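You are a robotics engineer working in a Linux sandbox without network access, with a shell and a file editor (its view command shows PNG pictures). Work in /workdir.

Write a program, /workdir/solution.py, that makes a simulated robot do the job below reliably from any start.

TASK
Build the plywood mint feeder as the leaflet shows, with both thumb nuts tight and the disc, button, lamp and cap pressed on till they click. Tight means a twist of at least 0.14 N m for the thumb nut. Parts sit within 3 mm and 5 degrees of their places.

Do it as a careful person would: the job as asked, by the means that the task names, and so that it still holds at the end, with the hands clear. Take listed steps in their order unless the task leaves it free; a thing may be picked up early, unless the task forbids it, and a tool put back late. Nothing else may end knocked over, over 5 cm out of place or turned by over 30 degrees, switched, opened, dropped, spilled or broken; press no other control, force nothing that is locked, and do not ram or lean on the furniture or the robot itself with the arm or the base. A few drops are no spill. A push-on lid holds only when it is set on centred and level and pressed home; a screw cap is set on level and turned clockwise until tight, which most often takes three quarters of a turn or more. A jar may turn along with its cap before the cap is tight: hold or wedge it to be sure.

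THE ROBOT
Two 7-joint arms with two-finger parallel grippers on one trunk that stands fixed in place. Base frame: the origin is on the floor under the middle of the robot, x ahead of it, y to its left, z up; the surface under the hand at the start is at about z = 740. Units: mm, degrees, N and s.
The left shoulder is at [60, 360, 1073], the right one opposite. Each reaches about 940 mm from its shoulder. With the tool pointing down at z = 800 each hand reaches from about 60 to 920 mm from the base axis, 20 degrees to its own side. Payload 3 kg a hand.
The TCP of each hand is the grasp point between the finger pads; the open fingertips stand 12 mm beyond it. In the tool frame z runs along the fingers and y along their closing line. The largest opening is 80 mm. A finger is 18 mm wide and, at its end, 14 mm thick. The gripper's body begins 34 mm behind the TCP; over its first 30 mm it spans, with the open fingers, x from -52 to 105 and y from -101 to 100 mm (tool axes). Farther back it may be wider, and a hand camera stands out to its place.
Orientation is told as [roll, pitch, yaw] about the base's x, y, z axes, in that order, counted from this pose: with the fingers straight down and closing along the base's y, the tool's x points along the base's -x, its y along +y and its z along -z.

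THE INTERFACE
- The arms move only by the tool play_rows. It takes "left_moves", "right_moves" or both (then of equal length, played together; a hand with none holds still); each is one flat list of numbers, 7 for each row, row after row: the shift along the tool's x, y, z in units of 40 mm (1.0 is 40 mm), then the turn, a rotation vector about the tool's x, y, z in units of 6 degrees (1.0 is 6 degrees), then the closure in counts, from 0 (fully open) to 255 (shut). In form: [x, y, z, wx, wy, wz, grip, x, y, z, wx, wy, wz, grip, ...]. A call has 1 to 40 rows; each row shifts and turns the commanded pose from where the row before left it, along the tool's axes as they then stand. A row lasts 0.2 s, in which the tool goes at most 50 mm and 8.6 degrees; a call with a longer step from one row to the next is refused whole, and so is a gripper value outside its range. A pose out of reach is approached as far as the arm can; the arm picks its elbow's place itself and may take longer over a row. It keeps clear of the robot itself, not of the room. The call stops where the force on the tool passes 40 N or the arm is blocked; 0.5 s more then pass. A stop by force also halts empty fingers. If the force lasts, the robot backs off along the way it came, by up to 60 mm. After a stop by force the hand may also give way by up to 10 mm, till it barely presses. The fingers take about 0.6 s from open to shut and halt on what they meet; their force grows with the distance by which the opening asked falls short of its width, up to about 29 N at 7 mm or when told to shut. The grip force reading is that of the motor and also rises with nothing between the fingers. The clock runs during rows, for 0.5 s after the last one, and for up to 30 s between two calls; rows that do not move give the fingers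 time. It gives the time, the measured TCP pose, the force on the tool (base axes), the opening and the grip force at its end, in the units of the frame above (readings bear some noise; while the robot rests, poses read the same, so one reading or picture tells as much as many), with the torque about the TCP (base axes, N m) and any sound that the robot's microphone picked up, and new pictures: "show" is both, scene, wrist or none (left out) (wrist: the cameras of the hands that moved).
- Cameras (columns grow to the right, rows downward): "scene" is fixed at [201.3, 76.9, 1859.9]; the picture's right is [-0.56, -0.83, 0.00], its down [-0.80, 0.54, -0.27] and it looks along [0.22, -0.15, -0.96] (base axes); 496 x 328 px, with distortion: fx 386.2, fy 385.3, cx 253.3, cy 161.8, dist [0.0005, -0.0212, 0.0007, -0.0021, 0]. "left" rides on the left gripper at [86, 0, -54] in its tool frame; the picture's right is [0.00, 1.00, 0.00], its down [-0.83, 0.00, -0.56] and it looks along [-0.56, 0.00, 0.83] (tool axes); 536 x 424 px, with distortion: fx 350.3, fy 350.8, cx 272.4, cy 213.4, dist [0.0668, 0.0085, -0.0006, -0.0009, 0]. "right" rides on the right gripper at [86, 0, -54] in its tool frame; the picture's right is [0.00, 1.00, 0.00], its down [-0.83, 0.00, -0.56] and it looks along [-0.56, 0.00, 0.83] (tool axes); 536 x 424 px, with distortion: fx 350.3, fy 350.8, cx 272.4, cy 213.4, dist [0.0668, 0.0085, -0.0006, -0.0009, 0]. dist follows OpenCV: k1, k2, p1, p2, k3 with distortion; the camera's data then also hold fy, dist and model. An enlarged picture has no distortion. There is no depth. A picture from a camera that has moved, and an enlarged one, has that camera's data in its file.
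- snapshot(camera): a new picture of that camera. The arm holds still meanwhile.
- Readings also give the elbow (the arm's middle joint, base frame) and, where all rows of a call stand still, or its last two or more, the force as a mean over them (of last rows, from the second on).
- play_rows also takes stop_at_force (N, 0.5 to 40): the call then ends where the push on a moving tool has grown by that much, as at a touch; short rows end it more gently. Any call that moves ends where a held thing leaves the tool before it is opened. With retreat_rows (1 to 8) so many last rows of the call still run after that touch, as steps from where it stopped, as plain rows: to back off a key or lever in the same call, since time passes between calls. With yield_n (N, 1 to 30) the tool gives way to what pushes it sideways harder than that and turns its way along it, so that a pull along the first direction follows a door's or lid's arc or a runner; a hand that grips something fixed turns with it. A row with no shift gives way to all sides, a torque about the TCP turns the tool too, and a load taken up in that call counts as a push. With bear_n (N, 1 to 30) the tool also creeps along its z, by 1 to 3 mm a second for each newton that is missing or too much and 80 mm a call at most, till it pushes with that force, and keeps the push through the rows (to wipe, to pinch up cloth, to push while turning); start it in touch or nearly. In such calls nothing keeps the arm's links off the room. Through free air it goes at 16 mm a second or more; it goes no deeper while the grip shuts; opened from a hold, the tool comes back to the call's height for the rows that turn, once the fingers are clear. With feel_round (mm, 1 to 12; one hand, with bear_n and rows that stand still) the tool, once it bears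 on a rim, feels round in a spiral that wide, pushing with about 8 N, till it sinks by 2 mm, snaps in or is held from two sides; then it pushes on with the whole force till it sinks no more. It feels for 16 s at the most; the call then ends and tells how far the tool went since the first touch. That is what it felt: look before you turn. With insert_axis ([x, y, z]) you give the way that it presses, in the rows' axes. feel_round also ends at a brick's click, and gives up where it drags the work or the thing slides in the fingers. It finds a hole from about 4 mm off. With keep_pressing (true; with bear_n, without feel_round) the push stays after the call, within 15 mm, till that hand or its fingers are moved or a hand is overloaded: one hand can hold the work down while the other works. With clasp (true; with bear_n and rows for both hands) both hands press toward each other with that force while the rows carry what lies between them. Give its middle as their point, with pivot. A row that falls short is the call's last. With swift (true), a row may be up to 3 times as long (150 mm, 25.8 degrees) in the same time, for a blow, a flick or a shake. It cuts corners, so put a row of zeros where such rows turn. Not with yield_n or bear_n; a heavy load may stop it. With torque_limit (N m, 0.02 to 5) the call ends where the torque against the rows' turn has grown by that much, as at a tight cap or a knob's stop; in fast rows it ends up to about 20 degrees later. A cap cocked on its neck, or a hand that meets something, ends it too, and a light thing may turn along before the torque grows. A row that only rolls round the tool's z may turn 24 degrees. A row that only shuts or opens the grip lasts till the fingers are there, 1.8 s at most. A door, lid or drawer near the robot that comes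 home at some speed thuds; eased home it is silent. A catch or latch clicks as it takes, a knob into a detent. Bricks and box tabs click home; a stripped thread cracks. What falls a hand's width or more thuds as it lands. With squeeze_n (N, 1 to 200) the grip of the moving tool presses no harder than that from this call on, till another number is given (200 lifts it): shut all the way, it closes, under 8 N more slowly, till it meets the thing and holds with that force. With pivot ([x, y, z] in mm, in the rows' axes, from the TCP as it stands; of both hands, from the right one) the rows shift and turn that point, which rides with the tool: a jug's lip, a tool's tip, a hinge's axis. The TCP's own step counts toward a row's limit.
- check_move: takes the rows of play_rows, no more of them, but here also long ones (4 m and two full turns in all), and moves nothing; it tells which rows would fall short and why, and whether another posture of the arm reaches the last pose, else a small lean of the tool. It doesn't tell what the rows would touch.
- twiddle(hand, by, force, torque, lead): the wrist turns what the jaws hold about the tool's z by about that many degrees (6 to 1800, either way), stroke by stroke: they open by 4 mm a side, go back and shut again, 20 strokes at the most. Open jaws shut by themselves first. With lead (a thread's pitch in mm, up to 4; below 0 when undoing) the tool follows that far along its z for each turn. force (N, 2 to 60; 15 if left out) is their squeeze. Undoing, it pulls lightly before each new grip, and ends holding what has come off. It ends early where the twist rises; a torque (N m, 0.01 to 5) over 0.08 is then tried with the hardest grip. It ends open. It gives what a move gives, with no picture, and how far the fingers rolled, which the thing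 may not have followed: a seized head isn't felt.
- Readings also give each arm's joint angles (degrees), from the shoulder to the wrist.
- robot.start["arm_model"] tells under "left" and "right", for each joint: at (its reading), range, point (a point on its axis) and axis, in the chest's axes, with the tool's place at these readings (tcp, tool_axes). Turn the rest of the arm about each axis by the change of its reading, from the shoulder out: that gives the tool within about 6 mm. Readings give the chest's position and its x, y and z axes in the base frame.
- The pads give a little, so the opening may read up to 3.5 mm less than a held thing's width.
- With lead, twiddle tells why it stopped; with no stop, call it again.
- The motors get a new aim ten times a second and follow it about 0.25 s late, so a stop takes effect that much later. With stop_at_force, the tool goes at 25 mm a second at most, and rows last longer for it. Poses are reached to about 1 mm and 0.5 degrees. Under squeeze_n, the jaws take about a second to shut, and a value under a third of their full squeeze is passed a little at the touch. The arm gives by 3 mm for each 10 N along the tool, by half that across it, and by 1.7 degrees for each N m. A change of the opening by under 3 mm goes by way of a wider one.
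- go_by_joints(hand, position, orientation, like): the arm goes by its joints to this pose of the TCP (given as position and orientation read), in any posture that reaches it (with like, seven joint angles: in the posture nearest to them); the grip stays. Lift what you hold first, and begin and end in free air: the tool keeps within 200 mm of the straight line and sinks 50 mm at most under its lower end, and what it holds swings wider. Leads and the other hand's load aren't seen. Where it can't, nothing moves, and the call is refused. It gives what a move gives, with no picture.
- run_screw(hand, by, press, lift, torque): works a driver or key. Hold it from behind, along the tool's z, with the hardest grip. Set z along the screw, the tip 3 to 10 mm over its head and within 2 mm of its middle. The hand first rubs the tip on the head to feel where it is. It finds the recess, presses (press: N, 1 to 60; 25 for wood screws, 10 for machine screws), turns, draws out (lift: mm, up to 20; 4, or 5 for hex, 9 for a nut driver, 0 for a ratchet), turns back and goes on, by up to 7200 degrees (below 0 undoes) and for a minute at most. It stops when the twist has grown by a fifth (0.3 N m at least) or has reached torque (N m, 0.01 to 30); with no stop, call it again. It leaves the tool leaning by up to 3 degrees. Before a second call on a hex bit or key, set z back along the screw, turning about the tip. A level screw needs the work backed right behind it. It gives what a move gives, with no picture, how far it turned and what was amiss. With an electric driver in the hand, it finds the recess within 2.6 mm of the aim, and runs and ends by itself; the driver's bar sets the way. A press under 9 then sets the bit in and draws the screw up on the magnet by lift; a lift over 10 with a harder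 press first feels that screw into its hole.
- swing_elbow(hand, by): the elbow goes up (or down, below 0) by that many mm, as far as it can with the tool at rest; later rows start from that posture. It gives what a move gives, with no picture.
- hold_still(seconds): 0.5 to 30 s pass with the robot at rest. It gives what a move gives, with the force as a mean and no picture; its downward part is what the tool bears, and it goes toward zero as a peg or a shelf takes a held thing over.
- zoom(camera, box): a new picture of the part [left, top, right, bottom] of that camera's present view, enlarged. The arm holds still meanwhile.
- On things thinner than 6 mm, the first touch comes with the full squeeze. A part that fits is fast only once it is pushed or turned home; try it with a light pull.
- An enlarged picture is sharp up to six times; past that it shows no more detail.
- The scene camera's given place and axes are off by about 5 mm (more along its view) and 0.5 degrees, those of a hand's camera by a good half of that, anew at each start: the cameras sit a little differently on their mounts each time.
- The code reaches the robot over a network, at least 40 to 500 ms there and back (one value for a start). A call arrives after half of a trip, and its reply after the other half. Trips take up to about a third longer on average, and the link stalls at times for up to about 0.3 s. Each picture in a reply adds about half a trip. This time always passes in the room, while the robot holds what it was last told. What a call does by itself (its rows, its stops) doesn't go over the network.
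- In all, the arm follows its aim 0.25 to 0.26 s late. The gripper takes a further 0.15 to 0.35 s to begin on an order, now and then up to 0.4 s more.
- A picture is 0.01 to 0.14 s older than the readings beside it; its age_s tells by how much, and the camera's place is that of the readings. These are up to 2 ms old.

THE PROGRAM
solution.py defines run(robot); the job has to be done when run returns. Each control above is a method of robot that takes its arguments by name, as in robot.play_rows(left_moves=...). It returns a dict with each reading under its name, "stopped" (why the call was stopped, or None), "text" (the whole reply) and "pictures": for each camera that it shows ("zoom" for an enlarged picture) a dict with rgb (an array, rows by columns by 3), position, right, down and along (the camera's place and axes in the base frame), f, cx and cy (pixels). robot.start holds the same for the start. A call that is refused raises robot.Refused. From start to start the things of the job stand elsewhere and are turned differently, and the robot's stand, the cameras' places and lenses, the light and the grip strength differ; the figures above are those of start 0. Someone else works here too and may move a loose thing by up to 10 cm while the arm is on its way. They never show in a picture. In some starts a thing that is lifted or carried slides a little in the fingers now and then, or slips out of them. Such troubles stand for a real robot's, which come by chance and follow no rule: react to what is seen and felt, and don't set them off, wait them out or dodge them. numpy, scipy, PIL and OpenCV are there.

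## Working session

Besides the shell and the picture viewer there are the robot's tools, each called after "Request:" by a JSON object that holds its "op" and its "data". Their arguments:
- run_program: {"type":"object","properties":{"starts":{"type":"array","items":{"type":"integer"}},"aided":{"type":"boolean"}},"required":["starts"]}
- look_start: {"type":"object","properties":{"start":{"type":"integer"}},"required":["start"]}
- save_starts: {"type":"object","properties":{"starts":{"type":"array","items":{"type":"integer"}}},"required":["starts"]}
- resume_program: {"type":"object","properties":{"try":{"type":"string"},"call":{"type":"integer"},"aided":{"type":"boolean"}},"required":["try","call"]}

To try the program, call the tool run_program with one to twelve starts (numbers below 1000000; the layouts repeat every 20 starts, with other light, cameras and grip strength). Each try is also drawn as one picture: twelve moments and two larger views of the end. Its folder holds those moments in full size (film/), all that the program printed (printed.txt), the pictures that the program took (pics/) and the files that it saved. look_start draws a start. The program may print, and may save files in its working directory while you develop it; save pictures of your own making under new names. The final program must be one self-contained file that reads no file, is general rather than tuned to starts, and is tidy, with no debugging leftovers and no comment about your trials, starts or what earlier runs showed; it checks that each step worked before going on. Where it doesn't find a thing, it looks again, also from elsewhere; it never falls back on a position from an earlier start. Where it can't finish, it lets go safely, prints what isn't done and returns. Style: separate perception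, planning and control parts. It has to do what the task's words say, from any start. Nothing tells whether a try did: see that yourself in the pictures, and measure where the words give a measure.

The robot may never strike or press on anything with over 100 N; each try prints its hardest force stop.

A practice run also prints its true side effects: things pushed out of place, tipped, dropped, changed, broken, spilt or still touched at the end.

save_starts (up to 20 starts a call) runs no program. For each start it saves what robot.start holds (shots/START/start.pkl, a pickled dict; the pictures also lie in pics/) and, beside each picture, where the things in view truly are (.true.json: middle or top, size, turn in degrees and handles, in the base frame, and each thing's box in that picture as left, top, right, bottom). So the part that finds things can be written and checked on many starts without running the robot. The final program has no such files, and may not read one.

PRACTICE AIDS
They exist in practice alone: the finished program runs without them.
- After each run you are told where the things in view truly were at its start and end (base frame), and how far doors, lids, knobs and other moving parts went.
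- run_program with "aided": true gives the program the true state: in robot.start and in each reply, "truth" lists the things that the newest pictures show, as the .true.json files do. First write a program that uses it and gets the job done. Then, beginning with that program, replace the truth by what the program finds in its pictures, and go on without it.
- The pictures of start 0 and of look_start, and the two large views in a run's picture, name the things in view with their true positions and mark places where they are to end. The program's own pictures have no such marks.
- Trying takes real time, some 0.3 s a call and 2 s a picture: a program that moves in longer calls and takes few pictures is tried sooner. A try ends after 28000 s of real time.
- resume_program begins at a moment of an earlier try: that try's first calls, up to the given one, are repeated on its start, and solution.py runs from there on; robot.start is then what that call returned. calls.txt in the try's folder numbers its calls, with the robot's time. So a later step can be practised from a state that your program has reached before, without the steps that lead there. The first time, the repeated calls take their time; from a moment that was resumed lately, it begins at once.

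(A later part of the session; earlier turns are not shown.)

```bash
cd /workdir && cat src/f_planning.py
```

```text
# ======================================================================================
# Planning: reach, clearance and ways through the air
# ======================================================================================

SIGN = {"left": 1, "right": -1}
HOVER = 60.0
TABLE_GAP = 1.0
AMPLE = 2.5
# How far apart the hands keep before and after one takes a part from the other.
APART = 90.0
# The sine of the steepest slope that the fingers' closing line may have when they pick a part up.
ASKEW = 0.4


def shoulder(side):
    return np.array([60.0, 360.0 * SIGN[side], 1073.0])


def heading(T, side):
    """The hand's turn about the vertical, counted so that it stays within the wrist's range, and its lean."""
    _, _, z, w = Rotation.from_matrix((T @ DOWN)[:3, :3]).as_quat()
    yaw = np.degrees(2 * np.arctan2(z, w))
    x, y, _ = T[:3, 3] - 207 * T[:3, 2] - shoulder(side)
    middle = np.degrees(np.arctan2(y, x)) - 45 * SIGN[side]
    return np.r_[middle + wrap(yaw - middle), untwist(pose(yaw=-yaw) @ T @ DOWN)[3:5]]


def line(start, goal, side, step=45.0, bent=False):
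    """Poses, one for each row, on the way between two poses: straight, or bent round the shoulder."""
    a, b = (np.r_[T[:3, 3], heading(T, side)] for T in (start, goal))
    centre = complex(*shoulder(side)[:2])
    first, last = (complex(*v[:2]) - centre for v in (a, b))
    length = np.hypot(abs(np.log(last / first)) * max(abs(first), abs(last)), b[2] - a[2]) if bent else norm((b - a)[:3])
    n = max(length / step, (abs(b[3] - a[3]) + norm((b - a)[4:])) / 8)
    shares = np.r_[0.4, np.ones(max(0, int(np.ceil(n - 0.8)))), 0.4] if n > 0.4 else np.ones(1)
    shares = np.cumsum(shares) / shares.sum()
    between = a + np.outer(shares, b - a)
    if bent:
        curve = centre + first * (last / first) ** shares
        between[:, :2] = np.c_[curve.real, curve.imag]
    return [pose(*v[:4]) @ twist([0, 0, 0, v[4], v[5], 0]) @ DOWN for v in between]


def posture(T, side):
    """Wrist and forearm of an arm with its elbow up, and its strain: 0 at ease, over 1 out of reach."""
    flange = T[:3, 3] - 207 * T[:3, 2] - shoulder(side)
    back = unit(-flange * [1, 1, 0])
    for _ in range(3):
        back = unit(back - (back @ T[:3, 2]) * T[:3, 2])
        wrist = flange + 88 * back
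        span = np.clip(norm(wrist), 100, 718)
        out = unit(wrist)
        along = (span ** 2 + 326.6 ** 2 - 392.7 ** 2) / (2 * span)
        elbow = along * out + np.sqrt(max(326.6 ** 2 - along ** 2, 0)) * unit(UP - out[2] * out)
        straight = unit(wrist - elbow)
        ahead = unit(out * [1, 1, 0])
        forearm = 0.978 * straight - 0.21 * unit(ahead - (ahead @ straight) * straight)
        back = -forearm
    back = unit(wrist - flange)
    bend = np.degrees(np.arccos(np.clip(forearm @ T[:3, 2], -1, 1))) * np.sign(0.05 - back @ ahead)
    roll = SIGN[side] * np.degrees(np.arctan2(back @ T[:3, 1], back @ T[:3, 0]))
    strain = max(0, (260 - norm(wrist)) / 42, (norm(wrist) - 660) / 45, (10 - bend) / 35, (bend - 140) / 25,
                 (abs(wrap(roll + 45)) - 125) / 27)
    return wrist + shoulder(side), forearm, strain


def hand_boxes(width, gap=0):
    """Boxes (x, y and the front z in the tool's frame) that enclose the hand, each going back for ever.

    With a gap, they enclose the fingers on their whole way from that opening to the width.
    """
    inner, outer = width / 2, max(width, gap) / 2
    fingers = [(-9, 9, inner, outer + 14, 12), (-10, 10, inner, outer + 20, -4), (-11, 11, inner, outer + 26, -14)]
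    body = [(-21, 21, -101, 101, -34), (-52, 0, -18, 18, -43), (70, 106, -14, 14, -46), (0, 106, -14, 14, -70),
            (-46, 46, -46, 46, -90), (-88, 88, -88, 88, -115)]
    return np.array(fingers + [(a, b, -d, -c, z) for a, b, c, d, z in fingers] + body, np.float32)


def clearance(tool, boxes, points, far, rising=False):
    """The least distance, as far as it matters, between the points and the boxes on a tool that may rise from there."""
    to_tool = np.float32(inv(tool))
    x, y, z = to_tool[:3, :3] @ np.float32(points).T + to_tool[:3, 3:]
    slopes = np.float32(rising * tool[2, :2] / tool[2, 2] if rising else (0, 0))

    def beside(value, slope, low, high, front):
        passing = value + slope * np.maximum(front - z, 0)
        share = 1 / np.hypot(1, slope)
        if slope > 0:
            return np.maximum((low - passing) * share, value - high)
        return np.maximum(low - value, (passing - high) * share)

    half = np.where(z < far - 43, np.float32(106), np.float32(21))
    near = (z < 12 + far) & (beside(x, slopes[0], -half, half, 12) < far) & (beside(y, slopes[1], -101, 101, 12) < far)
    x, y, z = x[near], y[near], z[near]
    x0, x1, y0, y1, front = boxes.T[..., None]
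    outside = beside(x, slopes[0], x0, x1, front), beside(y, slopes[1], y0, y1, front), z - front
    return float(np.sqrt(sum(np.maximum(d, 0) ** 2 for d in outside).min(initial=far ** 2)))


def lowest(tool, boxes):
    x, y, z = tool[2, :3]
    return tool[2, 3] + ((boxes[:, :2] * x).min(1) + (boxes[:, 2:4] * y).min(1) + boxes[:, 4] * z).min()


def hand_cloud():
    boxes = [*hand_boxes(80), *hand_boxes(0)[:3], (-70, 70, -70, 70, -170), (-70, 70, -70, 70, -230)]
    return np.array([(x, y, z) for x0, x1, y0, y1, z in boxes
                     for x in np.linspace(x0, x1, int((x1 - x0) / 25) + 2)
                     for y in np.linspace(y0, y1, int((y1 - y0) / 25) + 2)])


HAND_CLOUD = hand_cloud()


@functools.lru_cache(None)
def hand_surface(width, gap):
    """Points close together on the faces of the hand's boxes."""
    faces = []
    for x0, x1, y0, y1, front in hand_boxes(width, gap):
        back, step = (front - 22, 3.0) if front > -20 else (front - 70, 8.0)
        faces.append(Solid(box(x1 - x0, y1 - y0, (x0 + x1) / 2, (y0 + y1) / 2), back, front, "hand").cloud(step))
    return np.vstack(faces)


class Roof:
    """The heights above which a hand travels: clear of known things, and of unknown ones of the kit's size."""

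    CELL = 10.0
    SIZE = (200, 260)

    def __init__(self, things, table):
        self.known = np.full(self.SIZE, table, np.float32)
        for thing in things:
            np.maximum.at(self.known, self.cells(thing.cloud), thing.cloud[:, 2])
        self.known = cv2.dilate(self.known, np.ones((5, 5)))
        self.heights = np.maximum(self.known, table + 90) + 20

    def cells(self, points):
        return tuple(np.clip(np.int32((points[:, :2] + [500, 1300]) / self.CELL), 0, np.array(self.SIZE) - 1).T)

    def lift(self, tool, load=()):
        """By how much a hand with these points of a load would have to rise to be clear."""
        points = apply(tool, np.vstack([HAND_CLOUD, *load]))
        return (self.heights[self.cells(points)] - points[:, 2]).max()

    def skims(self, tool, load=()):
        """Whether a hand with these points of a load is close to a known thing."""
        points = apply(tool, np.vstack([HAND_CLOUD, *load]))
        return (self.known[self.cells(points)] + 5 > points[:, 2]).any()

    def flight(self, start, goal, side, load=()):
        """Poses, one for each row, on a way up, round the shoulder above everything, and down."""
        if norm((goal - start)[:2, 3]) < 10 and norm(untwist(inv(start) @ goal)[3:]) < 6:
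            return line(start, goal, side)
        across = [start, *line(start, goal, side, bent=True)]
        height = max(T[2, 3] + self.lift(T, load) for T in across)
        across = [shifted(T, max(0, height - T[2, 3]) * UP) for T in across]
        return line(start, across[0], side) + across[1:] + line(across[-1], goal, side)


def parking(side, table):
    return pose(340, 640 * SIGN[side], table + 310) @ DOWN


def camera_stand(x, y, z, pitch):
    """The tool's pose that puts its camera at a place."""
    tool = pose(pitch=pitch) @ DOWN
    return shifted(tool, np.array([x, y, z]) - apply(tool, MOUNT))


def sweep_poses(table, close):
    """Pairs of poses from which the two hands see the whole table between them."""
    rows = [(600, 410, 20), (370, 410, 34)] if not close else [(560, 300, 10), (470, 300, 30), (340, 300, 34)]
    across = np.linspace(90, 470, 4 if close else 3)
    return [{"left": camera_stand(x, y, table + z, pitch), "right": camera_stand(x, y - 560, table + z, pitch)}
            for k, (x, z, pitch) in enumerate(rows) for y in across[::(-1) ** k]]


def viewpoints(point, distance, side, mount, roof, lean=20):
    """Poses, in the order of the wrist's turn, from which a hand looks at a point."""
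    found = []
    for yaw in range(0, 360, 20):
        tool = pose(yaw=yaw, pitch=lean) @ DOWN
        camera = tool @ mount
        tool = shifted(tool, point - apply(camera, (0, 0, distance)))
        tool = shifted(tool, -camera[:3, 2] * max(0, roof.lift(tool)))
        if posture(tool, side)[2] < 0.5 and roof.lift(tool) < 10:
            found.append(tool)
    return sorted(found, key=lambda tool: heading(tool, side)[0])


class Surroundings:
    """What the hand must not touch: the table and some things on it."""

    def __init__(self, things, table):
        self.table = table
        self.points = np.vstack([np.zeros((0, 3))] + [thing.cloud for thing in things])
        self.points = np.float32(self.points[self.points[:, 2] > table + 1])

    def near(self, point):
        """Only what a hand that works at this point could meet."""
        part = Surroundings([], self.table)
        radius = norm(self.points[:, :2] - point[:2], axis=1)
        height = self.points[:, 2] - self.table
        part.points = self.points[radius < np.minimum(160 + 1.5 * height, 330)]
        return part

    def room(self, tool, width, gap):
        """The clearance of a hand that comes straight down to a pose and shuts there; 0 if too near the table."""
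        boxes = hand_boxes(width, gap)
        if min(lowest(tool, boxes[:6]) - TABLE_GAP, lowest(tool, boxes[6:]) - 4) < self.table:
            return 0.0
        return clearance(tool, boxes, self.points, 8.0, rising=True)

    def reach_cost(self, tool, side):
        """The price of an arm's way down to a pose; endless if it cannot, or if its forearm would touch."""
        wrist, forearm, strain = posture(tool, side)
        if strain <= 1:
            strain = max(strain, *(posture(shifted(tool, height * UP), side)[2] for height in (HOVER, 2 * HOVER)))
        to = self.points[self.points[:, 2] > wrist[2] - 70] - wrist
        apart = norm(to - np.clip(to @ forearm, -300, 0)[:, None] * forearm, axis=1)
        if strain > 1 or (apart < 70).any():
            return np.inf
        return 2 * strain + max(0, -SIGN[side] * tool[1, 3] - 100) / 100


# ======================================================================================
# Planning: grips and transfers
# ======================================================================================

class Grip:
    """A way to hold a part: the tool's pose in the part's frame, and the width between the pads.

    For some openings of the fingers, gaps tells how much room they have beside the part.
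    """

    def __init__(self, shape, T, width, depth, cost):
        self.T, self.width, self.depth, self.cost = T, width, depth, cost
        self.gaps = {}
        if clearance(T, hand_boxes(width + 1), shape, 1.0) > 0.2:
            beside = shape[apply(inv(T), shape)[:, 2] < 12]
            self.gaps = {gap: clearance(T, hand_boxes(gap)[[0, 3]], beside, 8.0)
                         for gap in np.minimum(width + np.array([5, 8, 12]), 80)}


ANY_WAY = range(0, 180, 15)
# For each part: the middle of the grip, the headings of the closing line, the width and a price.
HOLDS = {
    "dish": [((0, 0, 13), ANY_WAY, 51.8, 0)],
    "battery": [*[((0, 1.5 + y, 13), [0], 26, abs(y) / 12) for y in (-12, 0, 12)], ((0, 0, 12), [90], 48, 3)],
    "board": [((0, 0, 6.5), [90], 44.6, 0), ((-1, 0, 1.5), [0], 70, 2), ((-28, 0, 9.5), [0], 15.8, 3),
              ((-28, 0, 7), [90], 11.8, 3)],
    "wall": [((0, 0, 63), [0], 6, 0), ((0, -32, 78), [0], 6, 1), ((0, 32, 78), [0], 6, 1)],
    "brace": [((x, 0, 22), [90], 6, abs(x) / 30) for x in (-25, 0, 25)],
    "plate": [*[((x, 0, 4.8), [90], 42.2, abs(x) / 30) for x in (-25, 0, 25)],
              *[((x, 0, 4.8), [0], 41.5, 2) for x in (-41.25, 41.25)]],
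    "servo": [((0, 0, 34.5), [90], 19.6, 0), ((0, 0, 28), [0], 53, 3)],
    "deck": [((x, y, 30), [np.degrees(np.arctan2(y, x)) + turn], 4.7, abs(turn) / 20)
             for x, y in STUDS for turn in (-20, 0, 20)],
    "button": [((0, 0, 28), ANY_WAY, 15.8, 0), ((0, 0, 19.5), [0], 19.6, 3)],
    "lamp": [((0, 0, 26), ANY_WAY, 15.8, 0), ((0, 0, 19.5), [0], 19.6, 3)],
    "disc": [((0, 0, 13), ANY_WAY, 21.9, 0)],
    "spacer": [((0, 0, 18), ANY_WAY, 12.9, 0)],
    "bridge": [*[((0, y, 4.8), [0], 40.1, abs(y) / 30) for y in (-25, 0, 25)],
               *[((0, y, 4.8), [90], 58, 1.5) for y in (-40, 40)]],
    "nut": [((0, 0, 9), ANY_WAY, 19.6, 0)],
    "tube": [((0, 0, 68), ANY_WAY, 27.9, 0)],
    "cap": [((0, 0, 7), ANY_WAY, 33.9, 0)],
}
# The same for a fallen part that one hand picks up for the other.  Without a heading, the closing line is its z.
PINCHES = {
    "dish": [((0, 0, 6), ANY_WAY, 51.8, 0)],
    "battery": [*[((0, y, 6), [0], 26, 0) for y in (-12, 0, 15)], ((0, 0, 6), [90], 48, 2), ((0, 0, 8.7), [None], 17.5, 2)],
    "board": [*[((x, 0, 2.5), [90], 46, abs(x) / 30) for x in (-15, 0, 15)], ((-1, 0, 1.5), [0], 70, 2)],
    "wall": [((0, 0, 39.5), [None], 61, 0), *[((0, y, 81), [90], 51.7, 1) for y in (-41.15, 41.15)],
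             *[((0, y, 0), [90], 20, 3) for y in (-36, 36)], *[((0, y, 25), [0], 6, 0) for y in (-45, 45)]],
    "brace": [*[((x, 0, 15), [None], 30, abs(x) / 40) for x in (-35, -20, 20, 35)],
              *[((x, 0, 10), [90], 6, 0) for x in (-35, 35)]],
    "plate": [((x, 0, 3), headings, width, 0) for x in (-35, 35) for headings, width in (([90], 42.2), ([None], 6))],
    "servo": [((0, 0, 8), [90], 19.6, 0), ((0, 0, 8), [0], 39.2, 1)],
    "button": [((0, 0, 4), ANY_WAY, 15.6, 0)],
    "lamp": [((0, 0, 4), ANY_WAY, 15.6, 0)],
    "bridge": [((0, y, 3), headings, width, 0) for y in (-40, 40) for headings, width in (([0], 40.1), ([None], 6))],
    "nut": [((0, 0, 1.4), ANY_WAY, 12, 0)],
    "tube": [((0, 0, z), ANY_WAY, 27.9, 0) for z in (9, 42)],
    "cap": [((0, 0, 4), ANY_WAY, 33.9, 0)],
}
# Sets of ways to come at a part: the lean of the fingers, and how far aside from their middle they hold it.
STRAIGHT = ((0, 0),)
SLANTED = tuple(itertools.product((-30, -15, 15, 30), [0]))
GLANCING = tuple(itertools.product((-40, -30, -20, -10, 0, 10, 20, 30, 40), (-5.5, 5.5)))
STEEP = tuple(itertools.product((-65, -60, -55, -50, -45, 45, 50, 55, 60, 65), (-4, 0, 4)))


def usable(grips):
    return sorted((grip for grip in grips if grip.gaps), key=lambda grip: grip.cost)


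@functools.lru_cache(None)
def grips(kind, manners):
    """The grips of these manners on a part that leave the fingers clear of it."""
    shape = Thing(kind, np.eye(4)).shape
    found = []
    for middle, headings, width, price in HOLDS[kind]:
        turns = [turn + side for turn in (headings[:1] if manners == STEEP else headings) for side in (90, 270)]
        for turn, (tilt, aside), depth in itertools.product(turns, manners, (3, 6, 8.5)):
            T = pose(*middle, turn, tilt) @ DOWN @ pose(aside, 0, -depth)
            found.append(Grip(shape, T, width, depth, price + min(abs(tilt), 30) / 8 + (depth - 3 + abs(aside)) / 10))
    return usable(found)


def pinches(part):
    """The grips from above on a fallen part, whichever way it lies."""
    found, down = [], -part.T[2, :3]
    for middle, headings, width, price in PINCHES.get(part.kind, ()):
        for heading, sign in itertools.product(headings, (1, -1)):
            closing = sign * (UP if heading is None else pose(yaw=heading)[:3, 0])
            along = unit(down - (down @ closing) * closing)
            for lean, depth in itertools.product((0, -20, 20), (6, 8.5, 10.2)) if abs(down @ closing) < ASKEW else ():
                T = frame(middle, np.c_[np.cross(closing, along), closing, along]) @ pose(pitch=lean) @ pose(z=-depth)
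                found.append(Grip(part.shape, T, width, depth, price + abs(lean) / 10 + depth / 10))
    return usable(found)


class Transfer:
    """A plan: one hand takes a part by a grip, with its fingers so wide open, and brings it to a goal.

    It takes the part from where it lies, or out of the other hand at the end of a transfer that comes before.
    """

    def __init__(self, part, side, grip, gap, room, cost, goal=None, before=None):
        self.part, self.side, self.grip, self.gap = part, side, grip, gap
        self.room, self.cost, self.goal, self.before = room, cost, goal, before
        self.taken = (before.goal if before else part.T) @ grip.T

    def to(self, goal, cost=0.0):
        return Transfer(self.part, self.side, self.grip, self.gap, self.room, self.cost + cost, goal)

    def resembles(self, other):
        """At how many of its two ends this plan holds the hand much as another does."""
        ends = (self.taken, other.taken), (self.goal @ self.grip.T, other.goal @ other.grip.T)
        own = sum(norm(untwist(inv(a) @ b)) < 25 for a, b in ends) * (self.side == other.side)
        return own + (self.before.resembles(other) if self.before else 0)


def room_cost(room):
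    return 4 / room if room >= 1 else np.inf


def takings(part, choice, around):
    """The ways to take a part where it is by a choice of grips, as transfers without a goal."""
    near = around.near(part.middle)
    for grip in choice:
        tool = part.T @ grip.T
        if abs(tool[2, 1]) > ASKEW or tool[2, 2] > -0.4 or near.room(tool, grip.width, min(grip.gaps)) < 1:
            continue
        rooms = {gap: near.room(tool, grip.width, gap) for gap in grip.gaps}
        cost, gap = min((room_cost(room) + room_cost(grip.gaps[gap]) / 2, gap) for gap, room in rooms.items())
        for side in SIGN:
            total = grip.cost + cost + 10 * abs(tool[2, 1]) + near.reach_cost(tool, side)
            if total < np.inf:
                yield Transfer(part, side, grip, gap, rooms[gap], total)


def transfers(ways, goals, around):
    """The ways of taking a part that also bring it to one of the goals, the best first."""
    near = around.near(goals[0][:3, 3])
    found, known = [], {}
    for way, goal in itertools.product(ways, goals):
        tool, width = goal @ way.grip.T, way.grip.width
        key = way.side, width, *np.round(tool[:3].ravel(), 1)
        if key not in known:
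            known[key] = near.reach_cost(tool, way.side)
            known[key] += known[key] < np.inf and room_cost(near.room(tool, width, width + 6))
        if known[key] < np.inf:
            found.append(way.to(goal, known[key] + tilt_of(goal) / 4))
    return sorted(found, key=lambda transfer: transfer.cost)


def meetings(first, second, roof, table):
    """The best few poses of a part in the air at which two hands can both hold it, each with its price."""
    tools = {way.side: way.grip.T for way in (first, second)}
    across = unit(tools["right"][:3, 2] - tools["left"][:3, 2])
    ahead = unit(np.cross(across, [0.3, 0.5, 0.8]))
    between = inv(frame(first.grip.T[:3, 3], np.c_[ahead, across, np.cross(ahead, across)]))
    found = []
    for x, yaw, roll, pitch in itertools.product((420, 520), (-25, 0, 25), (-20, 0, 20), range(0, 360, 20)):
        T = pose(x, 0, table + 280, yaw, 0, roll) @ pose(pitch=pitch) @ between
        if all((T @ tool)[2, 2] < 0.1 for tool in tools.values()):
            strains = [posture(T @ tool @ pose(z=-back), side)[2] for side, tool in tools.items() for back in (0, APART)]
            if max(strains) < 1 and all(roof.lift(T @ tool) < 0 for tool in tools.values()):
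                found.append((2 * max(strains) + (abs(yaw) + abs(roll)) / 50 + sum((T @ tool)[2, 2] + 1 for tool in tools.values()), T))
    return sorted(found, key=lambda meeting: meeting[0])[:2]


def relays(part, goals, things, table):
    """The transfers in which one hand picks up a fallen part and the other takes it over to one of the goals."""
    around = Surroundings(things, table)
    firsts = sorted(takings(part, pinches(part), around), key=lambda way: way.cost)[:40]
    offered = [Transfer(part, side, grip, gap, AMPLE, grip.cost + room_cost(grip.gaps[gap]) / 2)
               for grip in grips(part.kind, STRAIGHT) + grips(part.kind, SLANTED) for gap in [sorted(grip.gaps)[len(grip.gaps) // 2]]
               for side in SIGN if any(way.side != side for way in firsts)]
    seconds = {}
    for way in transfers(offered, goals, around):
        seconds.setdefault((way.side, way.grip), way)
    found, roof = [], Roof(things, table)
    for first in firsts:
        cloud = apply(first.grip.T, hand_surface(first.grip.width, first.grip.width + 8))
        pairs = []
        for second in [way for way in seconds.values() if way.side != first.side][:60]:
            room = clearance(second.grip.T, hand_boxes(second.grip.width, second.gap), cloud, 12.0)
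            pairs += [(first.cost + second.cost + 20 / room, second)] if room > 2 else []
        for cost, second in sorted(pairs, key=lambda pair: pair[0])[:2] if len(found) < 80 else ():
            found += [Transfer(part, second.side, second.grip, second.gap, first.room, cost + price, second.goal, first.to(T))
                      for price, T in meetings(first, second, roof, table)]
    return sorted(found, key=lambda way: way.cost)


def rehearsal(tool, way, roof, handing_over=False):
    """A few poses along the whole of a transfer, for the arm to check."""
    path = []
    for goal, in_the_air in (way.taken, way.before), (way.goal @ way.grip.T, handing_over):
        clear = goal @ pose(z=-APART) if in_the_air else shifted(goal, HOVER * UP)
        flight = roof.flight(tool, clear, way.side)
        path += [flight[k] for k in np.unique(np.linspace(0, len(flight) - 1, 14).astype(int))] + [goal, clear]
        tool = clear
    return path


def seatings(scene, part, step, things):
    """The transfers that bring a part to its seat among these things."""
    others = [thing for thing in things if thing is not part]
    around = Surroundings(others, scene.table.height)
    goals = [scene.goal(step, turn) for turn in step.turns]
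    found = []
    for manners in (STRAIGHT, SLANTED)[:1 if step.end == "screw" else 2] if tilt_of(part.T) < 50 else ():
        if not found or found[0].cost > 5:
            found += transfers(takings(part, grips(part.kind, manners), around), goals, around)
            found.sort(key=lambda way: way.cost)
    if not found and not part.upright and part.kind in RACKED:
        return relays(part, goals, others, scene.table.height)
    return found


def feeder_before(scene, step):
    """The fixtures and the feeder as they will stand when a step is due."""
    built = [Thing(earlier.kind, scene.goal(earlier)) for earlier in STEPS[:STEPS.index(step)]]
    return [*scene.without(*scene.loose(), *scene.seats), scene.fitted("base"), *built]


def any_takings(part, around):
    room = 0.0
    for manners in (STRAIGHT, SLANTED, GLANCING) * int(tilt_of(part.T) < 50) + (STEEP,) * (not part.upright):
        for way in takings(part, grips(part.kind, manners), around) if room < AMPLE else ():
            room = max(room, way.room)
            yield way


def room_later(scene, part, step):
    """How much room the hand will have to take a part when its step is due, as far as it matters."""
    room = 0.0
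    for way in any_takings(part, Surroundings(feeder_before(scene, step), scene.table.height)):
        room = max(room, way.room)
        if room >= AMPLE:
            break
    return room


def free_spots(scene, part, sides):
    """Places on the bare table in reach of one of these hands, well away from everything, the nearest to a part first."""
    table = scene.table
    cells, space = table.cells[::6, ::6].reshape(-1, 3), table.space[::6, ::6].ravel()
    size = norm(np.ptp(part.shape, axis=0)[:2]) / 2
    cells = cells[(space > size + 15) & table.holds(cells, size + 30)]
    apart = cKDTree(np.vstack([thing.cloud[:, :2] for thing in scene.without(part)])).query(cells[:, :2])[0] - size
    cost = norm(cells - part.middle, axis=1) - 4 * np.minimum(apart, 80)
    usable = (apart > 25) & (norm((cells - scene.reference.T[:3, 3])[:, :2], axis=1) > 220)
    usable &= np.any([abs(norm((cells - shoulder(side))[:, :2], axis=1) - 500) < 160 for side in sides], axis=0)
    spots = []
    for cell in cells[usable][cost[usable].argsort()]:
        if all(norm(cell - spot) > 70 for spot in spots):
            spots.append(cell)
    return spots[:10]


def relocations(scene, part, step, things):
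    """The transfers that stand a part upright on a free spot, from where it can be fitted when its step is due."""
    others = [thing for thing in things if thing is not part]
    around = Surroundings(others, scene.table.height)
    then = others if part.kind == scene.due.kind else feeder_before(scene, step)
    ways = sorted(any_takings(part, around), key=lambda way: way.cost)[:30]
    leans = [(0, 0)] if part.upright else itertools.product(range(-14, 15, 7), (0, 3))
    rests_on = [pose(z=drop - apply(pose(roll=lean), part.shape)[:, 2].min(), roll=lean) for lean, drop in leans]
    direct = free_spots(scene, part, SIGN) if ways else []
    relayed = [] if part.upright else [spot for side in SIGN for spot in free_spots(scene, part, [side])[:2]]
    for k, spot in enumerate(direct + relayed if part.kind not in RACKED else ()):
        goals = [pose(*spot, yaw) for yaw in range(0, 360, 30)]
        if k < len(direct):
            found = transfers(ways, [goal @ rest for goal in goals for rest in rests_on], around)
        else:
            found = relays(part, goals, others, scene.table.height)
        for way in found:
            way.cost += (way.goal[2, 3] - spot[2]) / 3
        for yaw in list({round(yaw_of(way.goal)): 0 for way in found})[:1 if part.kind in ROUND else 6]:
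            if seatings(scene, Thing(part.kind, pose(*spot, yaw)), step, then):
                return [way for way in found if part.kind in ROUND or round(yaw_of(way.goal)) == yaw]
    return []


def blockers(scene, part, step):
    """The fewest loose parts that have to go for a part to be brought to its seat, or stood up."""
    def free(*gone):
        plan = seatings if part.upright or part.kind in RACKED else relocations
        return plan(scene, part, step, scene.without(*gone))

    def distance(other):
        return min(norm(other.cloud - point, axis=1).min() for point in (part.middle, scene.goal(step)[:3, 3]))

    near = sorted((other for other in scene.loose() if other is not part and other.kind not in RACKED
                   and distance(other) < 160), key=distance)
    if not near or not free(*near):
        return []
    for other in near[::-1]:
        if free(*(each for each in near if each is not other)):
            near.remove(other)
    return near
```

```bash
cd /workdir && cat src/h_task.py
```

```text
# ======================================================================================
# The job
# ======================================================================================

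TABLE_ABOUT = 740.0
# Stations round a point: the share of the wrist's turn, the camera's distance and the hand's lean.
CALIBRATING = (0.1, 300, 20), (0.4, 220, 5), (0.65, 300, 10), (0.9, 220, 20)
LOCATING = (0.15, 230, 10), (0.5, 230, 20), (0.85, 230, 10)


class Failure(Exception):
    """The job cannot be taken any further."""


class Builder:
    """Takes the steps of the leaflet, and takes up afresh any that goes wrong."""

    def __init__(self, robot):
        readings = dict(robot.start)
        self.hands = {side: Hand(robot, side, readings) for side in SIGN}
        self.scene = None
        self.spoilt = []
        self.flaws = []
        self.within_reach = set()

    # Getting about

    @property
    def table(self):
        return self.scene.table.height if self.scene else TABLE_ABOUT

    def roof(self):
        held = [hand.load.part for hand in self.hands.values() if hand.load]
        return Roof(self.scene.without(*held) if self.scene else [], self.table)

    def park(self, *hands):
        for hand in hands:
            if SIGN[hand.side] * hand.tool[1, 3] < 600 or hand.tool[2, 3] < self.table + 250:
                hand.fly(parking(hand.side, self.table), self.roof())

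    def give_way_to(self, hand):
        self.park(*(other for other in self.hands.values() if other is not hand))

    def fly(self, hand, goal, gap=80.0):
        self.give_way_to(hand)
        hand.fly(goal, self.roof(), gap)

    # Looking

    def sweep(self, close=False):
        hands = list(self.hands.values())
        return [view for goals in sweep_poses(self.table, close) for view in look_together(hands, goals, self.roof())]

    def best_viewpoint(self, point, distance, hands):
        def effort(choice):
            hand, tool = choice
            return norm(untwist(inv(hand.tool) @ tool) * [1, 1, 1, 5, 5, 5]) + 600 * posture(tool, hand.side)[2]

        roof = self.roof()
        choices = [(hand, tool) for hand in hands
                   for tool in viewpoints(point, distance, hand.side, hand.camera.mount, roof)]
        return min(choices, key=effort, default=(None, None))

    def closer(self, point, distance=230, hand=None):
        """A view of a point from above, in a list that is empty if no hand can give one."""
        hand, tool = self.best_viewpoint(point, distance, [hand] if hand else self.hands.values())
        if not hand:
            return []
        self.fly(hand, tool)
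        return [hand.look()]

    def views_round(self, point, hand, stations):
        """Views of a point, each from a share of the wrist's turn, from a distance and with a lean."""
        views = []
        for share, distance, lean in stations:
            tools = viewpoints(point, distance, hand.side, hand.camera.mount, self.roof(), lean)
            if tools:
                share = 1 - share if hand.side == "left" else share
                self.fly(hand, tools[int(share * len(tools))])
                views.append(hand.look())
        return views

    def get_bearings(self):
        """Surveys the table, calibrates the cameras on the base and the deck, and finds all the parts."""
        views = self.sweep()
        for hand in self.hands.values():
            balance(hand.camera, [view for view in views if view.camera is hand.camera])
        self.scene = Scene(Table(views, self.table))
        self.scene.sketch(views)
        base = self.scene.fitted("base")
        if not base:
            raise Failure("the base is not to be seen")
        close = [view for hand in self.hands.values() for view in self.views_round(base.middle, hand, CALIBRATING)]
        calibrate([(thing, view) for thing in (base, *self.scene.of("deck")) for view in views + close
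                   if view.inside(view.project(thing.middle), 40)], self.scene.things)
        leaflets = self.scene.of("leaflet")
        self.scene = Scene(Table(views, base.T[2, 3]))
        for leaflet in leaflets:
            fit(leaflet, views, [], (4, 4, 0, 0, 0, 1.5))
            self.scene.things.append(leaflet)
        self.scene.take_stock(views + close[1::4], self.closer)
        if self.scene.missing():
            self.park(*self.hands.values())
            self.scene.take_stock(views + self.sweep(close=True), self.closer)
        if not self.scene.fitted("base"):
            raise Failure("the base is not to be seen")

    def survey(self, kind):
        """Looks over the whole table again, from nearer by if a part of this kind stays missing."""
        for close in (False, True):
            if kind in self.scene.missing():
                self.find_feeder()
                self.park(*self.hands.values())
                self.scene.take_stock(self.sweep(close), self.closer)

    def find_feeder(self, hand=None):
        for distance in (330, 430):
            if self.scene.seek_feeder(self.closer(self.scene.reference.middle, distance, hand)):
                return
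        raise Failure("the feeder is not to be seen")

    def seek(self, part, near):
        """Looks for a part that has fallen or been moved: near a point, over its seat and all over the table."""
        scene = self.scene
        self.within_reach.discard(part)
        wide = self.closer(near, 400)
        places = scene.glimpse(part, wide, near) + [Thing(part.kind, T).middle for T in scene.over_seat(part)[:1]]
        if any(self.look_round(part, place) for place in places):
            return
        others = scene.of(part.kind)
        scene.things.remove(part)
        self.survey(part.kind)
        for found in set(scene.of(part.kind)) - set(others):
            self.look_round(found, found.middle)
        if part.kind in scene.missing():
            wide += self.closer(scene.reference.middle, 330)
            if any(self.look_round(part, place, LENIENT) for place in scene.oddities(part, wide, near)):
                scene.things.append(part)

    def look_round(self, part, point, leniency=0.0):
        """Finds how a part lies near a point, from three sides; tells whether it is there."""
        hand, _ = self.best_viewpoint(point, 230, self.hands.values())
        views = self.views_round(point, hand, LOCATING) if hand else []
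        for view in views[:1]:
            self.scene.sight_feeder(view, 0.7)
        return len(views) > 1 and self.scene.locate(part, views, point, leniency)

    # Handling

    def can_follow(self, way, handing_over=False):
        hand = self.hands[way.side]
        if way.before and not self.can_follow(way.before, True):
            return False
        self.park(*(self.hands.values() if way.before or handing_over else ()))
        self.give_way_to(hand)
        return hand.can_follow(rehearsal(hand.aim, way, self.roof(), handing_over))

    def feasible(self, ways):
        """The best of some transfers that the arms can follow; those like earlier mishaps come last."""
        for _ in range(8 if ways else 0):
            way = min(ways[:400], key=lambda way: way.cost + 4 * sum(map(way.resembles, self.spoilt)))
            if self.can_follow(way):
                return way
            self.spoilt += [way, way.before] if way.before else [way]
        return None

    def take(self, way):
        hand, part = self.hands[way.side], way.part
        if way.before:
            return self.hand_over(self.take(way.before), hand, way)
        self.spoilt.append(way)
        self.fly(hand, shifted(way.taken, HOVER * UP), way.gap)
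        self.spoilt.pop()
        if not self.scene.sight(part, hand.look(), 110):
            self.seek(part, part.middle)
            raise Setback(f"the {part.kind} is not where it was")
        off = untwist(inv(way.taken) @ part.T @ way.grip.T)
        if norm(off[:3]) > 4 or norm(off[3:]) > 6:
            raise Setback(f"the {part.kind} does not lie as it was first seen")
        self.spoilt.append(way)
        try:
            hand.grasp(part, way.grip)
        except Obstruction:
            self.scene.mark_bumps(hand.tool, hand.width)
            raise
        return hand

    def hand_over(self, giver, taker, way):
        self.spoilt.append(way)
        self.hover(giver, giver.load.origin, 0)
        self.fly(giver, way.before.goal @ inv(giver.load.T))
        taker.fly(way.taken @ pose(z=-APART), self.roof(), way.gap)
        taker.take_over(giver, way.grip)
        return taker

    def hover(self, hand, goal, entry, doubtful=False):
        """Holds the load above a goal and measures how it sits in the hand."""
        load = hand.load
        self.fly(hand, shifted(goal @ inv(load.T), max(55, entry + 20) * UP))
        view = hand.look(apply(hand.tool, load.cloud))
        if self.scene.sight_held(load.part, view, doubtful) < PLAUSIBLE:
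            raise Setback(f"the {load.part.kind} does not show in the hand as it should")
        load.T = inv(view.tool) @ load.part.T

    def set_down(self, hand, goal):
        part = hand.load.part
        self.hover(hand, goal, 0)
        hand.insert(goal, 12, (6,))
        hand.release()
        part.T = goal

    def relocate(self, way):
        self.set_down(self.take(way), way.goal)
        way.part.T = pose(*way.goal[:2, 3], self.table, yaw_of(way.goal))
        self.spoilt.remove(way)

    def seat(self, hand, step, turn):
        """Puts the load in its place on the feeder."""
        scene = self.scene
        for attempt in range(4):
            self.hover(hand, scene.goal(step, turn), step.entry, attempt > 0)
            if not scene.sight_feeder(hand.look(), SURE):
                self.find_feeder(hand)
                self.hover(hand, scene.goal(step, turn), step.entry)
                scene.sight_feeder(hand.look(), PLAUSIBLE)
            goal = shifted(scene.goal(step, turn), THREAD * UP * (step.end == "screw"))
            if hand.insert(goal, step.entry - THREAD * (step.end == "screw"), step.pushes, step.end == "click"):
                return
            hand.rise(step.entry + 5, stop_at_force=12)
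        raise Setback(f"the {step.kind} does not go home")

    def assemble(self, way, step):
        scene, part = self.scene, way.part
        turn = yaw_of(inv(scene.goal(step)) @ way.goal)
        hand = self.take(way)
        self.seat(hand, step, turn)
        part.T = scene.goal(step, turn)
        scene.seats[part] = step.seat @ pose(yaw=turn)
        if step.end == "screw" and not hand.screw(part.T):
            self.flaws.append("a thumb nut has not come tight")
        hand.release()
        if not self.in_place(part, hand.look()) and not any(self.in_place(part, view)
                                                            for view in self.closer(part.middle, 200, hand)):
            if step.end == "rest":
                del scene.seats[part]
                self.seek(part, part.middle)
                raise Setback(f"the {part.kind} does not show in its place")
            print(f"The {part.kind} went home by sound and touch, but does not show clearly in its place.")
        self.spoilt.clear()
        scene.forget_bumps()

    def in_place(self, part, view):
        self.scene.sight_feeder(view, SURE)
        return self.scene.sight_fitted(part, view)

    def let_go(self, hand):
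        """Frees a hand: a loose part goes back to where it came from, or else down onto what is below."""
        load = hand.load
        if hand.holding and load.part not in self.scene.seats:
            try:
                return self.set_down(hand, load.origin)
            except Setback:
                with contextlib.suppress(Setback):
                    if hand.holding:
                        hand.rise(self.table - hand.tool[2, 3], stop_at_force=4)
        fallen = load and not (hand.holding and load.part in self.scene.seats)
        if load or hand.closure:
            hand.load = load if hand.holding else None
            hand.release()
        if fallen:
            self.scene.seats.pop(load.part, None)
            back = load.origin[:3, 3] - hand.tool[:3, 3]
            near = hand.tool[:3, 3] + unit(back) * min(norm(back) / 2, 110)
            self.seek(load.part, np.r_[near[:2], self.table + 20])

    # Choosing what to do

    def look_ahead(self, step):
        """Moves any part that the growing feeder would put out of the hand's reach."""
        for later in {later.kind: later for later in STEPS[STEPS.index(step) + 1:]}.values():
            for part in set(self.scene.loose(later.kind)) - self.within_reach:
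                room = room_later(self.scene, part, later)
                ways = relocations(self.scene, part, later, self.scene.things) if room < AMPLE else []
                way = self.feasible([way for way in ways if way.room > room + 0.5])
                if way:
                    self.relocate(way)
                if room >= AMPLE:
                    self.within_reach.add(part)

    def make_way(self, parts, step):
        """Stands a part up, or moves what is in its way, or moves it to where another grip is possible."""
        scene = self.scene
        for part in parts:
            standing_up = not part.upright and relocations(scene, part, step, scene.things)
            others = [] if standing_up else blockers(scene, part, step)
            for moved in (*others, part):
                due = step if moved is part else next(later for later in STEPS if later.kind == moved.kind)
                way = self.feasible(relocations(scene, moved, due, scene.things))
                if way:
                    return self.relocate(way)
        raise Failure(f"no grip brings the {step.kind} to its place")

    def attempt(self, step):
        """Takes one step, or one move towards it; tells whether the step is done."""
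        scene = self.scene
        self.look_ahead(step)
        if not scene.loose(step.kind):
            self.survey(step.kind)
        parts = scene.loose(step.kind)
        if not parts:
            raise Failure(f"the {step.kind} is not to be found")
        ways = [way for part in parts for way in seatings(scene, part, step, scene.things)]
        way = self.feasible(sorted(ways, key=lambda way: way.cost))
        if way:
            self.assemble(way, step)
        elif scene.of("bump"):
            scene.forget_bumps()
        else:
            self.make_way(parts, step)
        return way is not None

    def carry_out(self, step):
        troubled = False
        for _ in range(12):
            try:
                for hand in self.hands.values() if troubled else ():
                    self.let_go(hand)
                troubled = False
                if self.attempt(step):
                    return
            except Setback as setback:
                print(f"Taking up the {step.kind} again: {setback}.")
                troubled = True
        raise Failure(f"the {step.kind} could not be fitted")

    def withdraw(self):
        for hand in self.hands.values():
            try:
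                self.let_go(hand)
                self.park(hand)
            except (Setback, Failure) as trouble:
                print(f"While withdrawing: {trouble}.")


def run(robot):
    builder = Builder(robot)
    left = list(STEPS)
    try:
        builder.get_bearings()
        while left:
            builder.carry_out(left[0])
            left.pop(0)
        print(f"The feeder is put together, but {' and '.join(builder.flaws)}." if builder.flaws else "The feeder is built.")
    except (Failure, Setback, robot.Refused) as trouble:
        print(f"Stopped: {trouble}.  Not done: {', '.join(step.kind for step in left)}.")
    builder.withdraw()
```

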